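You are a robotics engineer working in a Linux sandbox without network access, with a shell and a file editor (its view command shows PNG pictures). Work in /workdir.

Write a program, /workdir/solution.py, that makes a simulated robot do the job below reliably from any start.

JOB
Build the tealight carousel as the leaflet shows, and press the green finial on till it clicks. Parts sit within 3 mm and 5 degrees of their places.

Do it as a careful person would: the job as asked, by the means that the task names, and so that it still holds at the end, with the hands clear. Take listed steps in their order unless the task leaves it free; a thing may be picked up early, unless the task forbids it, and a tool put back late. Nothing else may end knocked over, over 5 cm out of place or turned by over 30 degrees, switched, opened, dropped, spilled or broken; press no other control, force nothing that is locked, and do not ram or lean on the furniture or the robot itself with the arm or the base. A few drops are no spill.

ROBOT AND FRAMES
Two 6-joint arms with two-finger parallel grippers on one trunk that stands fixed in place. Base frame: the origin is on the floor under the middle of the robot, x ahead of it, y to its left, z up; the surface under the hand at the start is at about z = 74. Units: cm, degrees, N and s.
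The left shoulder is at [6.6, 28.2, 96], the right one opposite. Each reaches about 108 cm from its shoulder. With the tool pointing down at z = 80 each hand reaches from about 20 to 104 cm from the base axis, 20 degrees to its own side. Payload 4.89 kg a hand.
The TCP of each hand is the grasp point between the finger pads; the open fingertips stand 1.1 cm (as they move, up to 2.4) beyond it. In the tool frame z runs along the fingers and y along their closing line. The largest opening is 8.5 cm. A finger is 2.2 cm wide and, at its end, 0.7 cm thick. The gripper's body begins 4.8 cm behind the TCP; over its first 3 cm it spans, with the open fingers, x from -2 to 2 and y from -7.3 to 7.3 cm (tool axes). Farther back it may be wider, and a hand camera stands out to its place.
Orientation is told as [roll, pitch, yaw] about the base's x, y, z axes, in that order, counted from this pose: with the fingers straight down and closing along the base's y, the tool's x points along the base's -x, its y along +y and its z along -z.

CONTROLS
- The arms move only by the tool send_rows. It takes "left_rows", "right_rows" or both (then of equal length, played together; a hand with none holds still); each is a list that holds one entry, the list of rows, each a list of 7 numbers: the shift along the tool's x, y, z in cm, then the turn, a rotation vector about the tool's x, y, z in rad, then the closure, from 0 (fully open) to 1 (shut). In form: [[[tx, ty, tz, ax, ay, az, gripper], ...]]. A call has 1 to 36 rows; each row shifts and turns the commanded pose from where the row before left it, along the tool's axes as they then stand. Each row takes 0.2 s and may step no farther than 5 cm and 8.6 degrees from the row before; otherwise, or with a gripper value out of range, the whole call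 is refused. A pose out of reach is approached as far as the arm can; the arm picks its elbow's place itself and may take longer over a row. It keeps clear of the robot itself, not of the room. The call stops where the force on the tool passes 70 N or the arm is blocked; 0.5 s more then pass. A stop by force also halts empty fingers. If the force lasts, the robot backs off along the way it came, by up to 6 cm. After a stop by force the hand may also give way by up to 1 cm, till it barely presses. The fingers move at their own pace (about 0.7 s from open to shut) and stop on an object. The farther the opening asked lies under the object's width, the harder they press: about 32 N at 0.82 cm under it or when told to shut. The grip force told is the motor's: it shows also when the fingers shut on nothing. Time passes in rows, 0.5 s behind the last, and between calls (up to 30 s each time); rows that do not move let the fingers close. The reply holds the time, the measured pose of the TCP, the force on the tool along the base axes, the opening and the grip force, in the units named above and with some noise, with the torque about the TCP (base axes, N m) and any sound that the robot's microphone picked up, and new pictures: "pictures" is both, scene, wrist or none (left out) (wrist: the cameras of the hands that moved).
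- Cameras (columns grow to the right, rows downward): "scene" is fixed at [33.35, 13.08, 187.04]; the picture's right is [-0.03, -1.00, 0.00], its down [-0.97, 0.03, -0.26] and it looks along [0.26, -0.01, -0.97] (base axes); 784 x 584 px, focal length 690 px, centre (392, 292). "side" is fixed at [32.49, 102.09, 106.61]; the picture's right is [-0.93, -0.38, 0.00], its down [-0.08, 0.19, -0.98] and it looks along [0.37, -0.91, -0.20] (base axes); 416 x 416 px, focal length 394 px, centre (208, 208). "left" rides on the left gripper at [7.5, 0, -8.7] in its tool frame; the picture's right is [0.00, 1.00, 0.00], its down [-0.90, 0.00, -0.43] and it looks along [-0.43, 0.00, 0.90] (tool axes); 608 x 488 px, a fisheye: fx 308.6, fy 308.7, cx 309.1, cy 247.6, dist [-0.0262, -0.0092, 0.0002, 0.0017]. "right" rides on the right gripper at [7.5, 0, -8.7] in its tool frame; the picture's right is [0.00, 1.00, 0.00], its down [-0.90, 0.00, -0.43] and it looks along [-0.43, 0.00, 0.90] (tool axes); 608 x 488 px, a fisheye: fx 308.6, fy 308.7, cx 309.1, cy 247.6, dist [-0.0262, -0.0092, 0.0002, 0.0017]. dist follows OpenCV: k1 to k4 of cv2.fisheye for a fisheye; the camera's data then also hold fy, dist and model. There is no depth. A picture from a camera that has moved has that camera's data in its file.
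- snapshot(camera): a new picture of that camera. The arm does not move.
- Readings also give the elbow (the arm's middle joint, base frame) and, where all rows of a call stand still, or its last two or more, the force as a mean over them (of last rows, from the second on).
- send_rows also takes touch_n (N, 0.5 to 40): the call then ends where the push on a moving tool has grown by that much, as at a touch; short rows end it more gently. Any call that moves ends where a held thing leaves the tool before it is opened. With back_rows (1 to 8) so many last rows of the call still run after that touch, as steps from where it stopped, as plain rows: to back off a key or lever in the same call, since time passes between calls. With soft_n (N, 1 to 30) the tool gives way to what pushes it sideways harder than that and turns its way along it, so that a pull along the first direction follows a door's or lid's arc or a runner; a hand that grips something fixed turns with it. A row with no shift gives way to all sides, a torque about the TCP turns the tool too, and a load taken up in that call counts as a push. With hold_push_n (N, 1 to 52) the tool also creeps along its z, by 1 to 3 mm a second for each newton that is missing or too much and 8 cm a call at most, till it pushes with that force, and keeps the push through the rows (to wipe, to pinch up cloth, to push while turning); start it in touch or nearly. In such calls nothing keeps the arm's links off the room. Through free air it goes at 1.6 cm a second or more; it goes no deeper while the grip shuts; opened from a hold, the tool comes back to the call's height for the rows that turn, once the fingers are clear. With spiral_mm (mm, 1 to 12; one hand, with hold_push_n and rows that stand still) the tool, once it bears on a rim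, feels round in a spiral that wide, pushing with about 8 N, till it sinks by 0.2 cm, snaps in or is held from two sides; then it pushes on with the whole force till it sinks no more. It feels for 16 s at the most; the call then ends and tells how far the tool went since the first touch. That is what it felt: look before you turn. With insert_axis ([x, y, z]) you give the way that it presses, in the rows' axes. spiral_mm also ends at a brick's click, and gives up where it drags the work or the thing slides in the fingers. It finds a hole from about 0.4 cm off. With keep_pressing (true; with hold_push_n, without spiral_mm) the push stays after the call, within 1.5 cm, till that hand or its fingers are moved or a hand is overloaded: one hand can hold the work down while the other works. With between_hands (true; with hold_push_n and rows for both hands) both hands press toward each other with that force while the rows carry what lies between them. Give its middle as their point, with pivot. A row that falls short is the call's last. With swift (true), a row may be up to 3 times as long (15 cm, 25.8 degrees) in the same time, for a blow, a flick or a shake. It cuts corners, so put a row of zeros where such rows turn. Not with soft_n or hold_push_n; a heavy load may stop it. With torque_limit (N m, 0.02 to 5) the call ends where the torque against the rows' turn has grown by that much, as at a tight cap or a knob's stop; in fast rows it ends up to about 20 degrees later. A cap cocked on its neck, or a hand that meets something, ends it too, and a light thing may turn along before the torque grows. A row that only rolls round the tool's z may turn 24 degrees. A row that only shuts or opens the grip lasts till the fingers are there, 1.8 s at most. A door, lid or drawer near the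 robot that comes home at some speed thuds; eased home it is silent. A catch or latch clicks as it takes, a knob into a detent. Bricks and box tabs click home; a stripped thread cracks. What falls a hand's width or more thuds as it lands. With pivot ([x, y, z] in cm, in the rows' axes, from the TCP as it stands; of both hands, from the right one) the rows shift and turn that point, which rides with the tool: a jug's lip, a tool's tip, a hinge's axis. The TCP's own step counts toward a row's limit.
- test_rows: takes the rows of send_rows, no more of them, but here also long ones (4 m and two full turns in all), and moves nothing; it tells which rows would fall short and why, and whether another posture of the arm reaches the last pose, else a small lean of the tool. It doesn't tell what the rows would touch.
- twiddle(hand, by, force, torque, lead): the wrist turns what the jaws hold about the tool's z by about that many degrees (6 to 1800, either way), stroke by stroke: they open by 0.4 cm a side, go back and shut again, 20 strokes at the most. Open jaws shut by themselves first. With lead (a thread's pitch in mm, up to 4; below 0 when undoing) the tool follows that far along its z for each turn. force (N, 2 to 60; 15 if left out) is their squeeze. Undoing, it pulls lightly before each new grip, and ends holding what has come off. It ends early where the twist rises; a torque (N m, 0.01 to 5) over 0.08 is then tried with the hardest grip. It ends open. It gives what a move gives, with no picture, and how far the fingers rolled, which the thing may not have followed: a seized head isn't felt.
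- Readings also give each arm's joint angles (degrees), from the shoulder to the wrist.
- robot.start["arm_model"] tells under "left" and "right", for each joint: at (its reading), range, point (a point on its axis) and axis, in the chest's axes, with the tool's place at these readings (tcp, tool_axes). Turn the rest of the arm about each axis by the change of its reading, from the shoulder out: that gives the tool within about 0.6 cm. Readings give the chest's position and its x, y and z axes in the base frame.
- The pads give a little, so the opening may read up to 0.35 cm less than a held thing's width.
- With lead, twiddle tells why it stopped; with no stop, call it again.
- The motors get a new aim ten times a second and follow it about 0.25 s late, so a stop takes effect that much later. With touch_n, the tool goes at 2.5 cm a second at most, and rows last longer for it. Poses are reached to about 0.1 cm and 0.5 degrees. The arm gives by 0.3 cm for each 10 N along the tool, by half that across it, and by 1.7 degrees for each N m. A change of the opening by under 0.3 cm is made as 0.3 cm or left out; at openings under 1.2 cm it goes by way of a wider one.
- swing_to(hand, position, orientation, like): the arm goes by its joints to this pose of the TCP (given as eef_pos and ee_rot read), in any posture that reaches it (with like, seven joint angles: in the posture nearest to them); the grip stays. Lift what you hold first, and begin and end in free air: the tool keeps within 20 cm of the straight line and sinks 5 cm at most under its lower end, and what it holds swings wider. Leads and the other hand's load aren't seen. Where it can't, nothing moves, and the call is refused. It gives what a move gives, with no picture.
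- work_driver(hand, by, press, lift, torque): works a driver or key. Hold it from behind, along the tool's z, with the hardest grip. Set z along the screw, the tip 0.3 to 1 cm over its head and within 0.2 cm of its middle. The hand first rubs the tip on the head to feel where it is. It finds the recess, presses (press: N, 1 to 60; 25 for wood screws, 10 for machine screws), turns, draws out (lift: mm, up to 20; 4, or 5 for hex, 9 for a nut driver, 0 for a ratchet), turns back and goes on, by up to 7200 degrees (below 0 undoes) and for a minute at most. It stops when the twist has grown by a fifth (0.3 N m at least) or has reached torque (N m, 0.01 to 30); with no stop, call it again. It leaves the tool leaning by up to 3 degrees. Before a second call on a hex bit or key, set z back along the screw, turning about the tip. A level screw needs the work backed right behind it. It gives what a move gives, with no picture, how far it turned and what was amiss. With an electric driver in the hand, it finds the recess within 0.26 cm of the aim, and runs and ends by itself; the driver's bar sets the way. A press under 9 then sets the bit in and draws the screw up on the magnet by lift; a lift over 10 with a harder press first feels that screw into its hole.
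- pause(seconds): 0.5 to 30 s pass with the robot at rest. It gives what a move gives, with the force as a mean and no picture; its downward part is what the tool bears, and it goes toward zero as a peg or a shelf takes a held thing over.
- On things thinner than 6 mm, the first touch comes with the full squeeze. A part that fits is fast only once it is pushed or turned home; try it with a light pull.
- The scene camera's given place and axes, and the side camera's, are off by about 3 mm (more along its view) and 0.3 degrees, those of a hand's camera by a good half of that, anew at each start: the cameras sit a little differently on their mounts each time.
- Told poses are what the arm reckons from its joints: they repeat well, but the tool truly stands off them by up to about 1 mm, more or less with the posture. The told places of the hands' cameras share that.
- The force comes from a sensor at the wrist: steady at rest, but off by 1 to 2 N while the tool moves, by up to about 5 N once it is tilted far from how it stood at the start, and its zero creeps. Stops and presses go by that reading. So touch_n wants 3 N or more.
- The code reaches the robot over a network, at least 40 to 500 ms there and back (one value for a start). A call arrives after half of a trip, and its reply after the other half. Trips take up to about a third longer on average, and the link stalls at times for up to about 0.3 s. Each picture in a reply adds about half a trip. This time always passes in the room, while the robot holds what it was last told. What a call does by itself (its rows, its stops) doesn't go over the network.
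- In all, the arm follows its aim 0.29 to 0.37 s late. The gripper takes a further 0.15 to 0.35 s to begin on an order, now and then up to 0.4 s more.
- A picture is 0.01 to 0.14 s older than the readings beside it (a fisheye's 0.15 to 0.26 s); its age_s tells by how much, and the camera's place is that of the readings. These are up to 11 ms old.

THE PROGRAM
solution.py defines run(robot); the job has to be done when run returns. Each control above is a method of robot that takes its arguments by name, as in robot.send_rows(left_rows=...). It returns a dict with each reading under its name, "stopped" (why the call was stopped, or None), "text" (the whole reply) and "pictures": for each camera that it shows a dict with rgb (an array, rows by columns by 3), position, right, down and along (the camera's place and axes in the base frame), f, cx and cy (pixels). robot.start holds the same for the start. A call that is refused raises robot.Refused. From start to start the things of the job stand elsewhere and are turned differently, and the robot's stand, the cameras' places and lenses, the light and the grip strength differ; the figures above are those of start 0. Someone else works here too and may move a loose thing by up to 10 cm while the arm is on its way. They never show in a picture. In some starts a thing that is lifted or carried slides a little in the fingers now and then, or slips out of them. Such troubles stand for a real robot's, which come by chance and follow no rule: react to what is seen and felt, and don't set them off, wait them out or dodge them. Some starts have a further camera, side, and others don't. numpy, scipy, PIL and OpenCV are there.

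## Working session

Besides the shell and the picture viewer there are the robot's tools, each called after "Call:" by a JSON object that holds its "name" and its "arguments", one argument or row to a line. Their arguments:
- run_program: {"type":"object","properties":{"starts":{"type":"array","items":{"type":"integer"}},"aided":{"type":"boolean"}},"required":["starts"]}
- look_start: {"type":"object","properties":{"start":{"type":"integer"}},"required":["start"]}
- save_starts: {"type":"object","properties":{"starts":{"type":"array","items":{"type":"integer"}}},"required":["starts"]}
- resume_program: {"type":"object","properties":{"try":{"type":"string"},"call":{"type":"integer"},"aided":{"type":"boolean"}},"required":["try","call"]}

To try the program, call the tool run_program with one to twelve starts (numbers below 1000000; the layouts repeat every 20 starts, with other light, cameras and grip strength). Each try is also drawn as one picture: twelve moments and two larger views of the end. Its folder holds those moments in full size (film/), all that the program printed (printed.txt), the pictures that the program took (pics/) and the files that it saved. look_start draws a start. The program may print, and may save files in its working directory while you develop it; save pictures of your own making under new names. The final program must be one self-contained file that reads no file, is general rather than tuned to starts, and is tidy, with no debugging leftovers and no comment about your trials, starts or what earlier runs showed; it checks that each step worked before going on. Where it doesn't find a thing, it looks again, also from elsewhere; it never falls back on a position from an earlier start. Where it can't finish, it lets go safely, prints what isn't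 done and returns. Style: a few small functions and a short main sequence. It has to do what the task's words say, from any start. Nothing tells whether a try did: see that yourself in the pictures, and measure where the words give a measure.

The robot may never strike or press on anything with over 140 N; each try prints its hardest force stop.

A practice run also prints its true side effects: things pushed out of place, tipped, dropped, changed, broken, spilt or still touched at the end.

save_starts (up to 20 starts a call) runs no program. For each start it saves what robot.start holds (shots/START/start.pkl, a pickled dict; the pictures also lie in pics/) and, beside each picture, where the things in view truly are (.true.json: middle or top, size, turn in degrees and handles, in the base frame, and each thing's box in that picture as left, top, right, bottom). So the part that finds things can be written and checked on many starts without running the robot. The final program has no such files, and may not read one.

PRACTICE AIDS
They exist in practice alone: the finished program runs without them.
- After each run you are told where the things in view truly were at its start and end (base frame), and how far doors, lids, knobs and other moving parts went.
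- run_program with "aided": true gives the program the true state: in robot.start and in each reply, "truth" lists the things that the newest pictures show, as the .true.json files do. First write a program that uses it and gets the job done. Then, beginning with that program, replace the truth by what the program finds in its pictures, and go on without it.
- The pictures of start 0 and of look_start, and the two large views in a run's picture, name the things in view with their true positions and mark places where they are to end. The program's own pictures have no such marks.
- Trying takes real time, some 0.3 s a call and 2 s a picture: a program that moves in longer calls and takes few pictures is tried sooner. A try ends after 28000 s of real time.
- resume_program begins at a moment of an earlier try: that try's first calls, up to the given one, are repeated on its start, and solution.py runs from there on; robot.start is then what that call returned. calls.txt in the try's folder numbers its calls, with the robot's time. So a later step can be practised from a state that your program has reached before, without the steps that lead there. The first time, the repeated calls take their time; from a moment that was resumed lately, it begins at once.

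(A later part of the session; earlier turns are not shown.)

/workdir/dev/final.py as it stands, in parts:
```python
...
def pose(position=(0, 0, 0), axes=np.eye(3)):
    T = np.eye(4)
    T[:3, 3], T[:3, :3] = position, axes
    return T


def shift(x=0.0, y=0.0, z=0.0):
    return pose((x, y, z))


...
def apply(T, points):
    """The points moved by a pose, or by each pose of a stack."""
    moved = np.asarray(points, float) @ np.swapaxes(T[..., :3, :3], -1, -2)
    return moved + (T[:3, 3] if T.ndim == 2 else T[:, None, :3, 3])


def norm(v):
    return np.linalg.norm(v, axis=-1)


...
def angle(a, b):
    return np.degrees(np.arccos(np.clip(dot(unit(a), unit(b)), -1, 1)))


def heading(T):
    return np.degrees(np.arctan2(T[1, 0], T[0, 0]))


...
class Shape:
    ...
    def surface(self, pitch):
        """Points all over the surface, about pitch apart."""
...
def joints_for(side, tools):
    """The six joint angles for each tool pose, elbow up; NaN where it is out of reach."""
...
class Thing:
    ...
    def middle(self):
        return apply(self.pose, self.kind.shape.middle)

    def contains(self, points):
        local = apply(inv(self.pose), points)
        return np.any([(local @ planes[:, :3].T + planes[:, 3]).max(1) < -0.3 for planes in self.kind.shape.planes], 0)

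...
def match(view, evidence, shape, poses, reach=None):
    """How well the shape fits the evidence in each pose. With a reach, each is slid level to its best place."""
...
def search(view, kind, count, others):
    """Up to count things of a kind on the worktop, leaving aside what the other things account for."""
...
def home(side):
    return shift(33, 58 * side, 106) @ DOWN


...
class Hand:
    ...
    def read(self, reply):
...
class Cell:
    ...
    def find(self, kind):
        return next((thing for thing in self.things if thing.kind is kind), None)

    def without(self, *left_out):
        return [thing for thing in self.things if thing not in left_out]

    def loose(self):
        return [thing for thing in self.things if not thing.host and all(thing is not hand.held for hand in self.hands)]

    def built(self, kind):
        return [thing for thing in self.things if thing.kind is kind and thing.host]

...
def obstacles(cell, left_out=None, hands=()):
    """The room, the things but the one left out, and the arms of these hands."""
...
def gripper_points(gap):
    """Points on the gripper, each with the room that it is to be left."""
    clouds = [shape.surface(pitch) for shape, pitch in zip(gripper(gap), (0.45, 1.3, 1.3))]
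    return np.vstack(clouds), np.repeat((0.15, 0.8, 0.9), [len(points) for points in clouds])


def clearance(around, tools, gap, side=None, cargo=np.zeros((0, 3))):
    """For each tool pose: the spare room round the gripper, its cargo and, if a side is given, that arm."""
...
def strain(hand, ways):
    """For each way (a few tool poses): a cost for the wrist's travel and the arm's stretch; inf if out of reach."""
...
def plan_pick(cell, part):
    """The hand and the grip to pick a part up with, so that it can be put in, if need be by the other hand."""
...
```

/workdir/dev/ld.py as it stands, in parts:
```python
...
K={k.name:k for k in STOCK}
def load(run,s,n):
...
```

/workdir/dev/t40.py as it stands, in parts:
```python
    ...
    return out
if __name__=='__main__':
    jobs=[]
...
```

View /workdir/runs/029_start17/film.png

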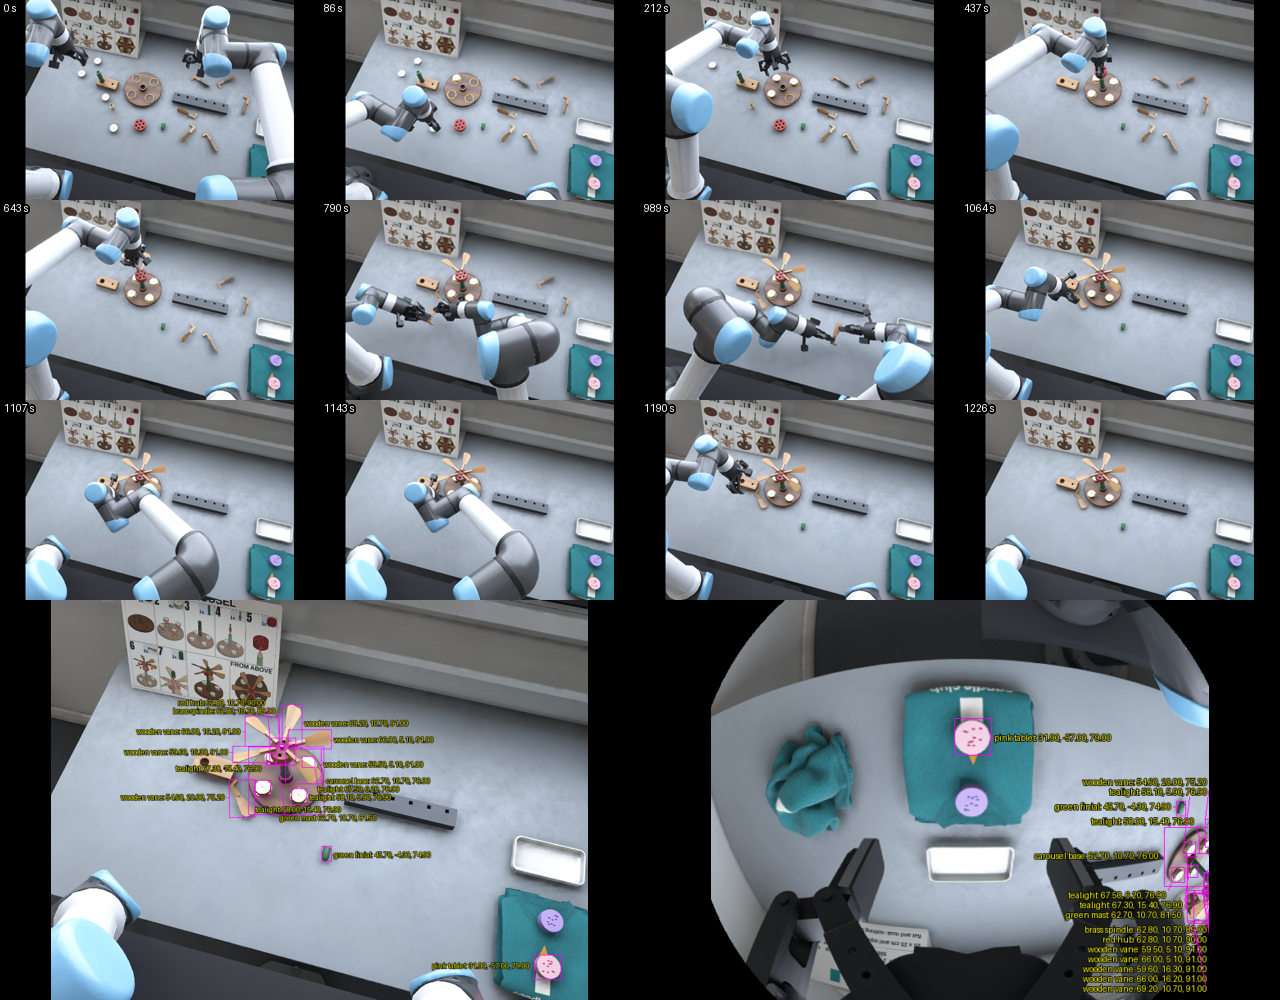

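```bash
cd /workdir && grep -n -E "DROP|TROUBLE|install|locate|tumbled|pick" runs/029_start17/log.txt | sed -n '28,70p' | cut -c1-200; cat dev/ld.py dev/ov.py; ls dev/t3[0-9].py dev/t4*.py | while read f; do echo "== $f"; head -3 $f | cut -c1-200; done
```

```text
113:113 locate vane 0.92 (55.06 -18.51 74.43) yaw 78.3 tilt 90.1
115:115 pick 6.1 right w 0.2 final False tilt 30 in-part 119 at [ 55. -19.  74.]
132:132 install vane 1 t=544.8
133:133 locate vane 0.90 (76.34 -13.50 74.45) yaw -114.0 tilt 89.9
135:135 pick 4.9 right w 0.2 final False tilt 30 in-part 119 at [ 76. -14.  74.]
152:152 install vane 2 t=657.1
153:153 locate vane 0.91 (49.52 -18.63 74.49) yaw 151.9 tilt 89.7
155:155 pick 5.1 left w 0.2 final False tilt 31 in-part 120 at [ 50. -19.  74.]
162:162 DROP ('vane', 2, 'at', (-2, 1, 24, 0))
163:163 TROUBLE left t=705.5 gap 1.4 f 0.0 F [0.1, 0.0, 0.9] at [ 33.  58. 106.] right t=715.1 gap 2.81 f 0.0 F [-1.2, 0.2, 0.6] at [ 61.  15. 101.] forced drop vane  
172:172 install vane 2 t=730.7
173:173 locate vane 0.80 (57.61 23.41 75.06) yaw -133.2 tilt 131.5
175:175 TROUBLE left t=738.5 gap 8.53 f 0.1 F [0.2, -0.2, 0.8] at [54. 20. 86.] right t=722.5 gap 2.81 f 0.0 F [-0.8, 0.6, 0.7] at [ 33. -58. 106.] the vane cannot be reached  
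182:182 install vane 2 t=745.9
183:183 locate vane 0.91 (47.45 -25.36 74.44) yaw -141.7 tilt 90.0
185:185 pick 5.8 right w 0.2 final False tilt 38 in-part 119 at [ 47. -25.  74.]
202:202 install vane 3 t=844.2
203:203 locate vane 0.93 (75.49 -27.16 74.49) yaw -50.7 tilt 90.1
205:205 pick 5.2 right w 0.2 final False tilt 30 in-part 119 at [ 75. -27.  74.]
222:222 install vane 4 t=939.0
223:223 locate vane 0.93 (71.63 -42.66 74.48) yaw 170.1 tilt 90.1
225:225 pick 5.6 right w 0.2 final False tilt 30 in-part 119 at [ 72. -43.  74.]
242:242 install vane 5 t=1041.5
243:243 locate vane 0.84 (57.66 23.40 75.08) yaw -133.0 tilt 131.6
245:245 TROUBLE left t=1046.3 gap 8.48 f 0.0 F [0.1, 0.9, 0.5] at [52. 23. 86.] right t=1026.7 gap 8.53 f 0.1 F [-1.1, 0.2, 1.6] at [ 33. -58. 106.] the vane cannot be reached  
254:254 install vane 5 t=1052.6
255:255 locate vane 0.84 (57.67 23.44 75.06) yaw -133.0 tilt 131.7
257:257 TROUBLE left t=1061.9 gap 8.48 f 0.0 F [0.3, 0.8, 0.0] at [52. 23. 86.] right t=1026.7 gap 8.53 f 0.1 F [-1.1, 0.2, 1.6] at [ 33. -58. 106.] the vane cannot be reached  
265:265 install vane 5 t=1068.4
266:266 locate vane 0.83 (57.68 23.45 75.09) yaw -133.0 tilt 131.6
268:268 TROUBLE left t=1077.2 gap 8.48 f 0.1 F [0.8, 0.4, 0.3] at [51. 24. 90.] right t=1026.7 gap 8.53 f 0.1 F [-1.1, 0.2, 1.6] at [ 33. -58. 106.] the vane cannot be reached  
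277:277 install vane 5 t=1084.5
278:278 locate vane 0.86 (57.65 23.47 75.09) yaw -133.1 tilt 131.4
280:280 TROUBLE left t=1094.5 gap 8.48 f 0.0 F [-0.4, 0.8, 0.5] at [ 33.  58. 106.] right t=1105.1 gap 8.53 f 0.1 F [-1.1, 0.5, 1.1] at [51. 20. 86.] the vane cannot be reached  
290:290 install vane 5 t=1113.5
291:291 locate vane 0.86 (57.63 23.51 75.07) yaw -133.0 tilt 131.5
293:293 TROUBLE left t=1094.5 gap 8.48 f 0.0 F [-0.4, 0.8, 0.5] at [ 33.  58. 106.] right t=1125.3 gap 8.53 f 0.0 F [-1.1, 0.1, 1.1] at [51. 20. 86.] the vane cannot be reached  
301:301 install vane 5 t=1131.6
302:302 locate vane 0.86 (57.67 23.49 75.09) yaw -132.9 tilt 131.5
304:304 TROUBLE left t=1094.5 gap 8.48 f 0.0 F [-0.4, 0.8, 0.5] at [ 33.  58. 106.] right t=1141.2 gap 8.53 f 0.0 F [-1.1, 0.6, 0.8] at [51. 20. 86.] the vane cannot be reached  
312:312 install vane 5 t=1147.7
313:313 locate vane 0.85 (57.66 23.50 75.08) yaw -133.0 tilt 131.5
315:315 TROUBLE left t=1094.5 gap 8.48 f 0.0 F [-0.4, 0.8, 0.5] at [ 33.  58. 106.] right t=1157.5 gap 8.53 f 0.0 F [-0.8, 0.5, 0.9] at [51. 20. 86.] the vane cannot be reached  
"""load a logged view with its cell"""
from p7_plan import *
import pickle, glob
np.set_printoptions(precision=2,suppress=True,linewidth=200)
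K={k.name:k for k in STOCK}
def load(run,s,n):
    d=pickle.load(open(f'/workdir/runs/{run:03d}_start{s}'+f'/ov/{n:03d}.pkl','rb'))
    cell=Cell.__new__(Cell); cell.scene_error=np.eye(4); cell.wall=d.get('wall',99.6); cell.cloth=d.get('cloth',np.zeros((0,3)))
    cell.things=[Thing(K[k],T) for k,T,_ in d['things']]
    for t,(_,_,h) in zip(cell.things,d['things']): t.host=None if h is None else cell.things[h]
    cell.hands=[]
    for name,tool,gap,joints,grip,width,held in d['hands']:
        h=Hand.__new__(Hand); h.name,h.side,h.tool,h.gap,h.joints,h.grip,h.width=name,SIDES[name],tool,gap,joints,grip,width
        h.held=None if held is None else cell.things[held]; h.opening=gap; h.whim=0; h.glare=0; h.trail=np.array([np.eye(4)]*2); cell.hands.append(h)
    hand=next((h for h in cell.hands if h.name==d['hand']),None)
    screens=hand.figures()[:2]+cell.other(hand).figures() if hand else sum((h.figures() for h in cell.hands),[])
    cell.first=[View(l,c,cell.other(hand).figures()[:2],cell.other(hand)) for l,c,_,_ in d.get('first',[])]
    return cell,View(d['lens'],d['camera'],screens,hand),hand
import sys,cv2,numpy as np,glob
from vw import grid
ims=[]
for a in sys.argv[1:]:
    if '_' in a: r,s=a.split('_'); run=f'/workdir/runs/{int(r):03d}_start{s}'
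    else: ims.append(cv2.imread(f'{run}/ov/{int(a):03d}.png'))
ims=[i for i in ims if i is not None]
cv2.imwrite('/workdir/v/ov.png',grid(tiles:=[i[:,k:k+400] if i.shape[0]==400 else i for i in ims for k in range(0,i.shape[1] if i.shape[0]==400 else 1,400)],min(4,len(tiles))))
== dev/t30.py
from tv import *
ims=[]
for a in sys.argv[1:]:
== dev/t31.py
import json,numpy as np
for L in range(20):
    T={}
== dev/t32.py
from tv import *
import p5_find
s=int(sys.argv[1])
== dev/t33.py
from p7_plan import *
import pickle, json, collections
np.set_printoptions(precision=2,suppress=True,linewidth=200)
== dev/t34.py
import pickle,numpy as np,cv2
R=[]
for s in range(200,300):
== dev/t35.py
from ld import *
import vw
ims=[]
== dev/t36.py
import pickle,glob,numpy as np,collections,re,sys
for run in sorted(glob.glob('../runs/025_*')+glob.glob('../runs/024_*')):
    G=collections.defaultdict(list)
== dev/t37.py
# glare at the start pictures of saved starts
import pickle,glob,numpy as np,cv2
R=[]
== dev/t38.py
# replay logged locate/measure/held views with the present code: old score vs new score, pose change
import sys,re,collections
from ld import *
== dev/t39.py
# peg-side check on logged vane views
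import sys,re,glob
from ld import *
== dev/t4.py
from ld import *
from dbg import where
views=[load(7,n) for n in (2,10,12,26,39,67,69)]
== dev/t40.py
# wick statistics: centre of the wax (positive) against off-centre patches (negative)
import sys,re,glob,pickle
from ld import *
== dev/t41.py
import pickle,glob,numpy as np,cv2,collections
R=collections.defaultdict(list)
for f in sorted(glob.glob('../shots/*/start.pkl')):
```

```bash
cd /workdir/dev && python ov.py 29_17 291 348; cat dbg.py
```

```text
"""debug log: compact lines into log.txt, overlay crops into ov/, views into views/"""
from p7_plan import *
import os, pickle, time
np.set_printoptions(precision=2,suppress=True,linewidth=200)
N=[0]; T0=time.process_time()
def six(T): v=untwist(T); v[3:]=np.degrees(v[3:]); return ' '.join(f'{x:.2f}' for x in v[:3])+' | '+' '.join(f'{x:.1f}' for x in v[3:])
def where(T): return f'({T[0,3]:.2f} {T[1,3]:.2f} {T[2,3]:.2f}) yaw {heading(T):.1f} tilt {angle(T[:3,2],Z):.1f}'
def crop(view,shape,T,label):
    c=view.project(apply(T,shape.middle)); half=int(np.clip(1.5*shape.radius*view.scale(apply(T,shape.middle)),50,240)); k=400/(2*half)
    im=cv2.warpAffine(view.lens['rgb'],np.c_[k*np.eye(2),200-k*c],(400,400),flags=cv2.INTER_CUBIC)
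    for p in view.outline(shape,T,[])[1]: cv2.circle(im,tuple(int(x) for x in np.round((p-c)*k+200)),1,(0,0,255),-1)
    cv2.putText(im,label,(3,14),0,.5,(255,0,0),1); return im
def log(tag,view,*a):
    views=view if isinstance(view,list) else [view]; view=views[-1]
    N[0]+=1; n=N[0]; os.makedirs('ov',exist_ok=True); t=f'{n} {tag}'
    for x in a:
        if isinstance(x,Hand): t+=f" {x.name} t={x.reply['clock']} gap {x.gap} f {x.reply[x.name+'_finger_force']} F {x.reply[x.name+'_force']}"+(f" STOP {x.reply['stopped'][11:].replace('the force on the tool changed by as much','touch')[:26]}" if x.reply['stopped'] else '')+(f' at {x.tool[:3,3].round(0)}' if tag=='TROUBLE' else '')+''.join(' '+l for l in x.reply.get('text','').split('\n') if l.startswith('heard'))
    if tag=='survey':
        im=cv2.resize(view.lens['rgb'],None,fx=2,fy=2)
        for th in a[0]:
            for p in view.outline(th.kind.shape,th.pose,[])[1]: cv2.circle(im,(int(2*p[0]+1),int(2*p[1]+1)),0,(0,0,255),-1)
        cv2.imwrite(f'ov/{n:03d}.png',im[...,::-1]); t+=' '+str({k.name[:3]:sum(th.kind is k for th in a[0]) for k in STOCK if sum(th.kind is k for th in a[0])!=STOCK[k]})
    elif a and isinstance(a[0],Fit):
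        fit,kind=a[:2]; t+=f' {kind.name} {fit.score:.2f} '
        if tag=='held': t+='d '+six(inv(a[3]@shift(z=1.3))@fit.pose@inv(a[2])@a[3]@shift(z=1.3))
        elif tag!='neighbour' or fit.score>.65: t+=where(fit.pose)+(f' d {apply(fit.pose,kind.shape.middle)-apply(a[2],kind.shape.middle)}' if len(a)>2 else '')
        if view: cv2.imwrite(f'ov/{n:03d}.png',np.hstack([crop(v,kind.shape,fit.pose,t[:45]) for v in views])[...,::-1])
    elif a and isinstance(a[0],Plan):
        p=a[0]; t+=f' {p.cost:.1f}'+(f' {p.hand.name} w {p.grip.width} final {p.grip.final} tilt {angle((p.pose@p.grip.tool)[:3,2],-Z):.0f} in-part {angle(p.grip.tool[:3,2],-Z):.0f} at {p.pose[:3,3].round(0)}' if p.hand else '')
    elif tag in ('taken','rim'): t+=' err '+six(inv(a[1])@a[0].tool)
    else: t+=' '+' '.join(six(x) if isinstance(x,np.ndarray) and x.shape==(4,4) else '' if isinstance(x,Hand) else str(x) for x in a)
    if tag=='install':
        import sys; cell=sys._getframe(1).f_locals.get('cell'); t+=f' t={max(h.reply["clock"] for h in cell.hands)}'
        pickle.dump(dict(wall=cell.wall,cloth=cell.cloth,err=cell.scene_error,hands=[(h.camera,h.calibrations,h.opening,h.grip,h.width,h.held and cell.things.index(h.held)) for h in cell.hands],
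            things=[(th.kind.name,th.pose,cell.things.index(th.host) if th.host in cell.things else None) for th in cell.things]),open(f'ov/{n:03d}.state','wb'))
    if view is not None:
        import sys; cell=sys._getframe(1).f_locals.get('cell')
        pickle.dump(dict(first=[(v.lens,v.camera,v.hand.name,[(None if s in BALLS.values() else 1,T) for s,T in v.screens]) for v in views[:-1]],wall=cell.wall,cloth=cell.cloth,lens={k:v for k,v in view.lens.items()},camera=view.camera,hand=view.hand and view.hand.name,
            hands=[(h.name,h.tool,h.gap,h.joints,h.grip,h.width,h.held and cell.things.index(h.held)) for h in cell.hands],
            things=[(th.kind.name,th.pose,cell.things.index(th.host) if th.host in cell.things else None) for th in cell.things]),open(f'ov/{n:03d}.pkl','wb'))
    with open('log.txt','a') as f: f.write(t+'\n')
```

View /workdir/v/ov.png

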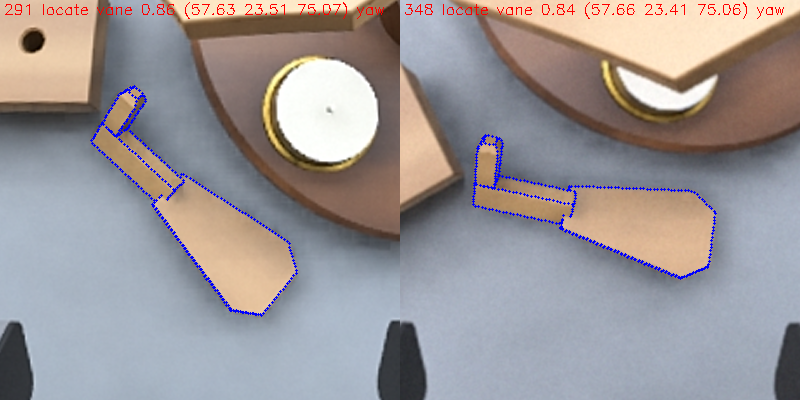

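```bash
cd /workdir/dev && cat > t42.py <<'E'
from ld import *
import time
cell,view,hand=load(29,17,173)
base=cell.find(BASE)
part=min([t for t in cell.loose() if t.kind is VANE],key=lambda t:norm(t.middle-[54.6,20,75.2]))
print(part.middle, part.pose)
part.pose=load(29,17,243)[0].things[cell.things.index(part)].pose if False else part.pose
cell2,_,_=load(29,17,255)
p2=[t for t in cell2.loose() if t.kind is VANE][0]; part.pose=p2.pose; print(p2.pose, p2.middle)
for c,p in ((cell,part),(cell2,p2)):
  around=obstacles(c,p)
  print('built',len(c.built(VANE)))
  rows=[]
  for n,g in enumerate(VANE.grips):
    T=p.pose@g.tool
    if T[2,2]>-0.2: continue
    way=np.array([T@shift(z=-d) for d in (0,1,2.5,4.5)]+[shift(z=4)@T])
    r0=clearance(around,way[:1],g.width)[0]
    for h in c.hands:
        s=strain(h,way[None])[0]
        r=[clearance(around,way,g.width+sp,h.side).min() for sp in (1.4,.6)] if s<np.inf else [-9,-9]
        rows.append((min(r0,r[1]),n,h.name,g.width,round(angle(T[:3,2],-Z)),round(r0,2),np.round(r,2),round(s,1),T[:3,3].round(1)))
  for r in sorted(rows,key=lambda r:-r[0])[:10]: print(r)
E
python t42.py
```

```text
[54.53 20.07 75.21] [[-0.68 -0.49 -0.55 57.56]
 [-0.73  0.45  0.51 23.54]
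 [-0.    0.75 -0.66 75.1 ]
 [ 0.    0.    0.    1.  ]]
[[-0.68 -0.49 -0.55 57.66]
 [-0.73  0.45  0.51 23.4 ]
 [-0.    0.75 -0.66 75.08]
 [ 0.    0.    0.    1.  ]] [54.62 19.95 75.19]
built 2
(np.float64(-0.041343298219925814), 407, 'left', 0.8, 12, np.float64(-0.04), array([-0.04, -0.04]), np.float64(0.2), array([58.6, 22.5, 77.8]))
(np.float64(-0.041343298219925814), 407, 'right', 0.8, 12, np.float64(-0.04), array([-0.04, -0.04]), np.float64(1.1), array([58.6, 22.5, 77.8]))
(np.float64(-0.04186560045891928), 401, 'left', 0.8, 3, np.float64(-0.03), array([-0.07, -0.04]), np.float64(0.1), array([58.9, 22.3, 77.8]))
(np.float64(-0.04186560045891928), 401, 'right', 0.8, 3, np.float64(-0.03), array([-0.07, -0.04]), np.float64(1.0), array([58.9, 22.3, 77.8]))
(np.float64(-0.04704049659394642), 408, 'left', 0.8, 19, np.float64(-0.04), array([-0.13, -0.05]), np.float64(0.2), array([58.6, 22.5, 77.8]))
(np.float64(-0.06679581925113826), 63, 'left', 0.8, 3, np.float64(-0.04), array([-0.09, -0.07]), np.float64(0.1), array([58.3, 22.8, 77.9]))
(np.float64(-0.06679581925113826), 63, 'right', 0.8, 3, np.float64(-0.04), array([-0.09, -0.07]), np.float64(1.0), array([58.3, 22.8, 77.9]))
(np.float64(-0.06704543843562472), 92, 'left', 0.8, 12, np.float64(-0.05), array([-0.11, -0.07]), np.float64(0.6), array([57.9, 23.1, 78.1]))
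(np.float64(-0.06704543843562472), 92, 'right', 0.8, 12, np.float64(-0.05), array([-0.11, -0.07]), np.float64(0.8), array([57.9, 23.1, 78.1]))
(np.float64(-0.06704543843562472), 93, 'left', 0.8, 12, np.float64(-0.05), array([-0.11, -0.07]), np.float64(0.2), array([57.9, 23.1, 78.1]))
built 5
(np.float64(-0.06401927267137385), 412, 'left', 0.8, 30, np.float64(-0.05), array([-0.08, -0.06]), np.float64(0.1), array([58.4, 22.7, 77.7]))
(np.float64(-0.06401927267137385), 414, 'left', 0.8, 30, np.float64(-0.05), array([-0.08, -0.06]), np.float64(0.7), array([58.4, 22.7, 77.7]))
(np.float64(-0.07842944820174984), 125, 'left', 0.8, 42, np.float64(-0.08), array([-0.1 , -0.05]), np.float64(1.1), array([57.3, 23.7, 78. ]))
(np.float64(-0.07842944820174984), 125, 'right', 0.8, 42, np.float64(-0.08), array([-0.1 , -0.05]), np.float64(1.2), array([57.3, 23.7, 78. ]))
(np.float64(-0.08659048882070908), 98, 'left', 0.8, 57, np.float64(-0.09), array([-0.12, -0.08]), np.float64(0.8), array([57.3, 23.7, 77.5]))
(np.float64(-0.08659048882070908), 98, 'right', 0.8, 57, np.float64(-0.09), array([-0.12, -0.08]), np.float64(1.3), array([57.3, 23.7, 77.5]))
(np.float64(-0.09040678726715154), 126, 'left', 0.8, 57, np.float64(-0.06), array([-0.1 , -0.09]), np.float64(0.9), array([57.2, 23.8, 77.7]))
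(np.float64(-0.09040678726715154), 126, 'right', 0.8, 57, np.float64(-0.06), array([-0.1 , -0.09]), np.float64(1.3), array([57.2, 23.8, 77.7]))
(np.float64(-0.10284671313507618), 97, 'left', 0.8, 42, np.float64(-0.07), array([-0.09, -0.1 ]), np.float64(1.0), array([57.5, 23.6, 77.8]))
(np.float64(-0.10284671313507618), 97, 'right', 0.8, 42, np.float64(-0.07), array([-0.09, -0.1 ]), np.float64(1.2), array([57.5, 23.6, 77.8]))
```

```bash
cd /workdir/dev && cat >> t42.py <<'E'
print()
for t in cell2.things: print(t.kind.name,t.middle,round(heading(t.pose)), bool(t.host))
import json,glob
for f in glob.glob('../shots/17/pics/*scene.true.json'):
    for t in json.load(open(f)) if isinstance(json.load(open(f)),list) else json.load(open(f))['things']: print({k:v for k,v in t.items() if k in('name','middle','turn','size','turned')}) if 'hold' in str(t) or 'block' in str(t) else 0
g=VANE.grips[412]; T=p2.pose@g.tool; pts,m=gripper_points(.8); P=apply(T,pts)
for t in cell2.without(p2):
    d=cKDTree(apply(t.pose,t.kind.shape.surface(.3))).query(P)[0]-m
    if d.min()<2: print(t.kind.name,d.min().round(2),pts[d.argmin()],m[d.argmin()])
E
python t42.py | tail -28
```

```text
(np.float64(-0.08659048882070908), 98, 'right', 0.8, 57, np.float64(-0.09), array([-0.12, -0.08]), np.float64(1.3), array([57.3, 23.7, 77.5]))
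(np.float64(-0.09040678726715154), 126, 'left', 0.8, 57, np.float64(-0.06), array([-0.1 , -0.09]), np.float64(0.9), array([57.2, 23.8, 77.7]))
(np.float64(-0.09040678726715154), 126, 'right', 0.8, 57, np.float64(-0.06), array([-0.1 , -0.09]), np.float64(1.3), array([57.2, 23.8, 77.7]))
(np.float64(-0.10284671313507618), 97, 'left', 0.8, 42, np.float64(-0.07), array([-0.09, -0.1 ]), np.float64(1.0), array([57.5, 23.6, 77.8]))
(np.float64(-0.10284671313507618), 97, 'right', 0.8, 42, np.float64(-0.07), array([-0.09, -0.1 ]), np.float64(1.2), array([57.5, 23.6, 77.8]))

base [62.8  10.67 76.03] 0 False
leaflet [90.11 40.36 87.28] 1 False
block [61.23 29.58 75.18] 87 False
mast [62.81 10.59 81.6 ] 0 True
hub [62.69 10.7  90.1 ] 60 True
finial [45.67 -4.31 74.85] -161 False
tealight [58.12 15.35 76.65] 1 True
tealight [67.55  6.06 76.72] -34 True
tealight [67.42 15.33 76.69] -14 True
vane [69.23 10.63 91.03] -1 True
vane [59.63 16.3  91.04] 119 True
vane [65.95  5.02 90.99] -61 True
vane [59.53  5.14 91.09] -121 True
vane [66.04 16.24 90.93] 60 True
spindle [62.8  10.7  89.05] -14 True
holder [ 62.22 -19.46  75.33] 90 False
tealight [58.09  5.91 76.67] -76 True
vane [54.62 19.95 75.19] -133 False
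{'name': 'vane holder', 'size': [28.0, 4.8, 2.8]}
base 1.05 [0.67 1.07 2.41] 0.15
block -0.03 [-1.07 -1.75  0.61] 0.15
vane 1.33 [  7.28   1.6  -10.3 ] 0.9
```

```bash
cd /workdir && python - <<'E'
import glob,re,numpy as np,collections
R=[]
for d in sorted(glob.glob('runs/01[358]_*')+glob.glob('runs/02[4-9]_*')):
    try: L=open(d+'/log.txt').read().split('\n')
    except: continue
    base=None
    for i,l in enumerate(L):
        m=re.search(r'(?:locate|measure) base \S+ \((\S+) (\S+)',l)
        if m: base=np.array(m.groups(),float)
        m=re.search(r'the (\w+) slipped out of the (\w+) hand',l)
        if m:
            at=re.search(m.group(2)+r' t=.*? at \[(.*?)\]',l)
            p=np.array(at.group(1).split(),float) if at else np.zeros(3)
            print(d[5:],m.group(1),'r %.0f z %.0f'%(np.linalg.norm(p[:2]-base),p[2]),'after',L[i-1].split()[1])
            R.append(m.group(1))
print(collections.Counter(R))
E
ls -d runs/01[358]_* runs/02[4-9]_* | wc -l
```

```text
013_start11 tealight r 15 z 83 after taken
013_start11 vane r 23 z 81 after handover
013_start15 vane r 51 z 82 after taken
013_start15 finial r 31 z 96 after taken
013_start16 spindle r 19 z 81 after taken
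013_start16 vane r 32 z 83 after handover
013_start18 tealight r 18 z 81 after taken
013_start18 tealight r 18 z 92 after taken
013_start18 finial r 22 z 98 after taken
013_start6 tealight r 20 z 81 after taken
013_start6 tealight r 16 z 82 after taken
018_start24 tealight r 27 z 81 after taken
018_start24 tealight r 27 z 81 after taken
018_start29 vane r 38 z 100 after handover
018_start29 finial r 16 z 105 after taken
024_start37 finial r 27 z 81 after handover
024_start40 vane r 18 z 82 after taken
024_start43 tealight r 23 z 92 after taken
025_start226 vane r 16 z 86 after taken
025_start240 tealight r 15 z 82 after taken
025_start240 hub r 26 z 80 after taken
025_start261 vane r 43 z 87 after handover
025_start267 tealight r 28 z 81 after taken
025_start267 vane r 16 z 92 after taken
025_start267 vane r 33 z 87 after handover
025_start278 vane r 19 z 99 after taken
025_start297 tealight r 8 z 83 after taken
025_start297 vane r 52 z 82 after taken
025_start297 vane r 43 z 87 after handover
026_start240 spindle r 10 z 96 after taken
026_start297 vane r 24 z 90 after handover
026_start297 vane r 15 z 102 after taken
027_start45 tealight r 25 z 81 after taken
027_start45 tealight r 10 z 83 after taken
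027_start45 vane r 50 z 82 after taken
027_start48 vane r 34 z 114 after handover
027_start49 tealight r 16 z 81 after taken
027_start49 vane r 22 z 90 after handover
027_start50 vane r 28 z 98 after taken
027_start51 vane r 29 z 82 after taken
028_start56 tealight r 36 z 81 after taken
028_start56 vane r 44 z 80 after taken
028_start57 vane r 22 z 83 after taken
028_start60 finial r 31 z 80 after handover
028_start64 vane r 21 z 89 after taken
028_start64 vane r 41 z 82 after taken
028_start65 tealight r 27 z 94 after taken
028_start66 vane r 25 z 83 after handover
029_start16 vane r 24 z 85 after handover
029_start16 vane r 30 z 82 after handover
029_start16 vane r 21 z 100 after taken
029_start16 vane r 36 z 82 after taken
Counter({'vane': 28, 'tealight': 16, 'finial': 5, 'spindle': 2, 'hub': 1})
81
```

```bash
cd /workdir/dev && nproc && cat > t43.py <<'E'
# share of dropped poses that plan_pick reaches
from ld import *
import sys,re,time,collections,multiprocessing as mp
def state(run,s,kind,count):
    d=f'/workdir/runs/{run:03d}_start{s}'
    L=open(d+'/log.txt').read().split('\n')
    i=next(i for i,l in enumerate(L) if re.match(rf'\d+ install {kind} {count}',l))
    n=next(int(l.split()[0]) for l in L[i:] if re.match(rf'\d+ locate {kind}',l))
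    cell=load(run,s,n)[0]
    for h in cell.hands: h.tool=home(h.side); h.joints=joints_for(h.side,h.tool)[0]; h.held=None; h.gap=h.opening=OPEN
    return cell
def sample(name,seed,rmax=26):
    rng=np.random.default_rng(seed); kind=K[name]
    s=int(rng.integers(44,68)); run=27 if s<56 else 28
    cell=state(run,s,name,int(rng.integers(0,STOCK[kind])))
    part=next(t for t in cell.loose() if t.kind is kind); base=cell.find(BASE)
    tree=obstacles(cell,part).tree
    rests=[r for r in kind.rests if apply(r,kind.shape.corners)[:,2].min()<.5]
    while True:
        r,a=rng.uniform(9,rmax),rng.uniform(0,6.28)
        p=base.middle[:2]+r*np.array([np.cos(a),np.sin(a)])
        if p[0]>cell.wall-12 or p[0]<32: continue
        k=int(rng.integers(len(rests))); T=shift(*p,TABLE)@rests[k]
        pts=apply(T,kind.shape.surface(.3))
        if tree.query(pts)[0].min()>.3 and not any(o.contains(pts).any() for o in cell.without(part)) and norm(pts[:,:2]-base.middle[:2]).min()>9.8: break
    part.pose=T
    return cell,part,r
def job(a):
    name,seed=a; cell,part,r=sample(name,seed)
    t=time.time(); plan=plan_pick(cell,part)
    return name,seed,round(r,1),tuple(np.round(part.pose[2,:3],1) if not part.kind.turned else [round(part.pose[2,2],1)]),len(cell.built(part.kind)),plan.cost,time.time()-t
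if __name__=='__main__':
    names=sys.argv[2:]; N=int(sys.argv[1])
    with mp.Pool(4) as P: R=P.map(job,[(n,s) for n in names for s in range(N)],1)
    pickle.dump(R,open('t43.pkl','wb'))
    G=collections.defaultdict(list)
    for name,seed,r,rest,k,c,t in R: G[name,tuple(map(float,rest)),r<17].append(c<np.inf)
    for k in sorted(G): print(k,sum(G[k]),'/',len(G[k]))
    print('time',np.mean([r[-1] for r in R]),max(r[-1] for r in R))
E
OMP_NUM_THREADS=1 OPENBLAS_NUM_THREADS=1 timeout 560 python t43.py 200 vane
```

```text
2
('vane', (-0.2, -0.6, 0.8), False) 33 / 35
('vane', (-0.2, -0.6, 0.8), True) 4 / 5
('vane', (0.0, 0.2, -1.0), False) 31 / 32
('vane', (0.0, 0.2, -1.0), True) 16 / 16
('vane', (0.0, 0.7, -0.7), False) 19 / 20
('vane', (0.0, 0.7, -0.7), True) 10 / 10
('vane', (0.1, -1.0, 0.0), False) 31 / 31
('vane', (0.1, -1.0, 0.0), True) 14 / 14
('vane', (0.1, 1.0, 0.0), False) 21 / 24
('vane', (0.1, 1.0, 0.0), True) 12 / 13
time 1.143884960412979 9.65872073173523
```

```bash
cd /workdir/dev && cp t43.pkl t43_vane.pkl && OMP_NUM_THREADS=1 OPENBLAS_NUM_THREADS=1 timeout 575 python t43.py 60 tealight finial spindle hub mast; python - <<'E'
import pickle
for f in ('t43_vane.pkl','t43.pkl'):
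    for r in pickle.load(open('/workdir/dev/'+f,'rb')):
        if r[5]>1e9: print(r[0],r[1],r[2],[float(x) for x in r[3]],r[4])
E
```

```text
('finial', (0.0,), False) 31 / 32
('finial', (0.0,), True) 23 / 26
('finial', (1.0,), True) 2 / 2
('hub', (0.0,), False) 33 / 33
('hub', (0.0,), True) 26 / 26
('hub', (1.0,), False) 1 / 1
('mast', (0.0,), False) 36 / 37
('mast', (0.0,), True) 20 / 21
('mast', (1.0,), False) 1 / 1
('mast', (1.0,), True) 1 / 1
('spindle', (-0.1,), False) 16 / 16
('spindle', (-0.1,), True) 10 / 10
('spindle', (0.0,), False) 17 / 17
('spindle', (0.0,), True) 15 / 16
('spindle', (1.0,), False) 1 / 1
('tealight', (0.0,), False) 34 / 34
('tealight', (0.0,), True) 26 / 26
time 2.887389311790466 12.595235586166382
vane 21 20.5 [-0.2, -0.6, 0.8] 4
vane 66 20.8 [0.0, 0.2, -1.0] 5
vane 72 18.7 [0.0, 0.7, -0.7] 5
vane 91 17.1 [-0.2, -0.6, 0.8] 1
vane 92 14.5 [0.1, 1.0, 0.0] 3
vane 124 22.4 [0.1, 1.0, 0.0] 4
vane 135 12.8 [-0.2, -0.6, 0.8] 3
vane 139 20.1 [0.1, 1.0, 0.0] 2
vane 165 18.8 [0.1, 1.0, 0.0] 2
finial 17 11.7 [0.0] 0
finial 26 13.0 [0.0] 0
finial 46 19.6 [0.0] 0
finial 54 11.9 [0.0] 0
spindle 17 16.3 [0.0] 0
mast 12 25.1 [0.0] 0
mast 16 14.9 [0.0] 0
```

```bash
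cd /workdir/dev && grep -l "\.state" *.py; for f in $(grep -l "\.state" *.py | grep -v dbg); do echo "== $f"; cat $f; done; grep -n -E "^ *(3[3-9][0-9])" ../runs/029_start17/calls.txt | cut -c1-110 | sed -n '1,70p'
```

```text
dbg.py
330:330 667.8 s send_rows
331:331 668.9 s send_rows
332:332 670.1 s send_rows
333:333 672.6 s send_rows
334:334 673.9 s send_rows
335:335 676.1 s send_rows
336:336 676.3 s test_rows
337:337 678.8 s send_rows
338:338 680.0 s send_rows
339:339 680.2 s test_rows
340:340 687.3 s send_rows
341:341 688.4 s send_rows
342:342 690.6 s send_rows
343:343 693.1 s send_rows
344:344 694.4 s send_rows
345:345 695.8 s send_rows
346:346 697.7 s send_rows
347:347 697.9 s test_rows
348:348 705.5 s send_rows
349:349 705.7 s test_rows
350:350 711.2 s send_rows
351:351 712.7 s send_rows
352:352 715.1 s send_rows
353:353 715.2 s snapshot
354:354 715.8 s test_rows
355:355 722.5 s send_rows
356:356 722.6 s snapshot
357:357 724.3 s test_rows
358:358 729.6 s send_rows
359:359 730.7 s send_rows
360:360 733.4 s snapshot
361:361 734.0 s test_rows
362:362 737.4 s send_rows
363:363 738.5 s send_rows
364:364 740.0 s snapshot
365:365 740.6 s test_rows
366:366 744.7 s send_rows
367:367 745.9 s send_rows
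368:368 748.6 s snapshot
369:369 749.2 s test_rows
370:370 754.4 s send_rows
371:371 754.5 s test_rows
372:372 758.0 s send_rows
373:373 759.2 s send_rows
374:374 760.9 s test_rows
375:375 763.4 s send_rows
376:376 764.5 s send_rows
377:377 765.7 s send_rows
378:378 768.3 s send_rows
379:379 769.6 s send_rows
380:380 771.7 s send_rows
381:381 772.6 s test_rows
382:382 779.2 s send_rows
383:383 780.3 s send_rows
384:384 780.5 s test_rows
385:385 784.1 s send_rows
386:386 785.2 s send_rows
387:387 787.7 s send_rows
388:388 790.2 s send_rows
389:389 791.5 s send_rows
390:390 793.4 s send_rows
391:391 795.5 s send_rows
392:392 795.6 s test_rows
393:393 802.7 s send_rows
394:394 803.0 s test_rows
395:395 809.5 s send_rows
396:396 810.6 s send_rows
397:397 811.3 s test_rows
398:398 812.8 s send_rows
399:399 813.9 s send_rows
```

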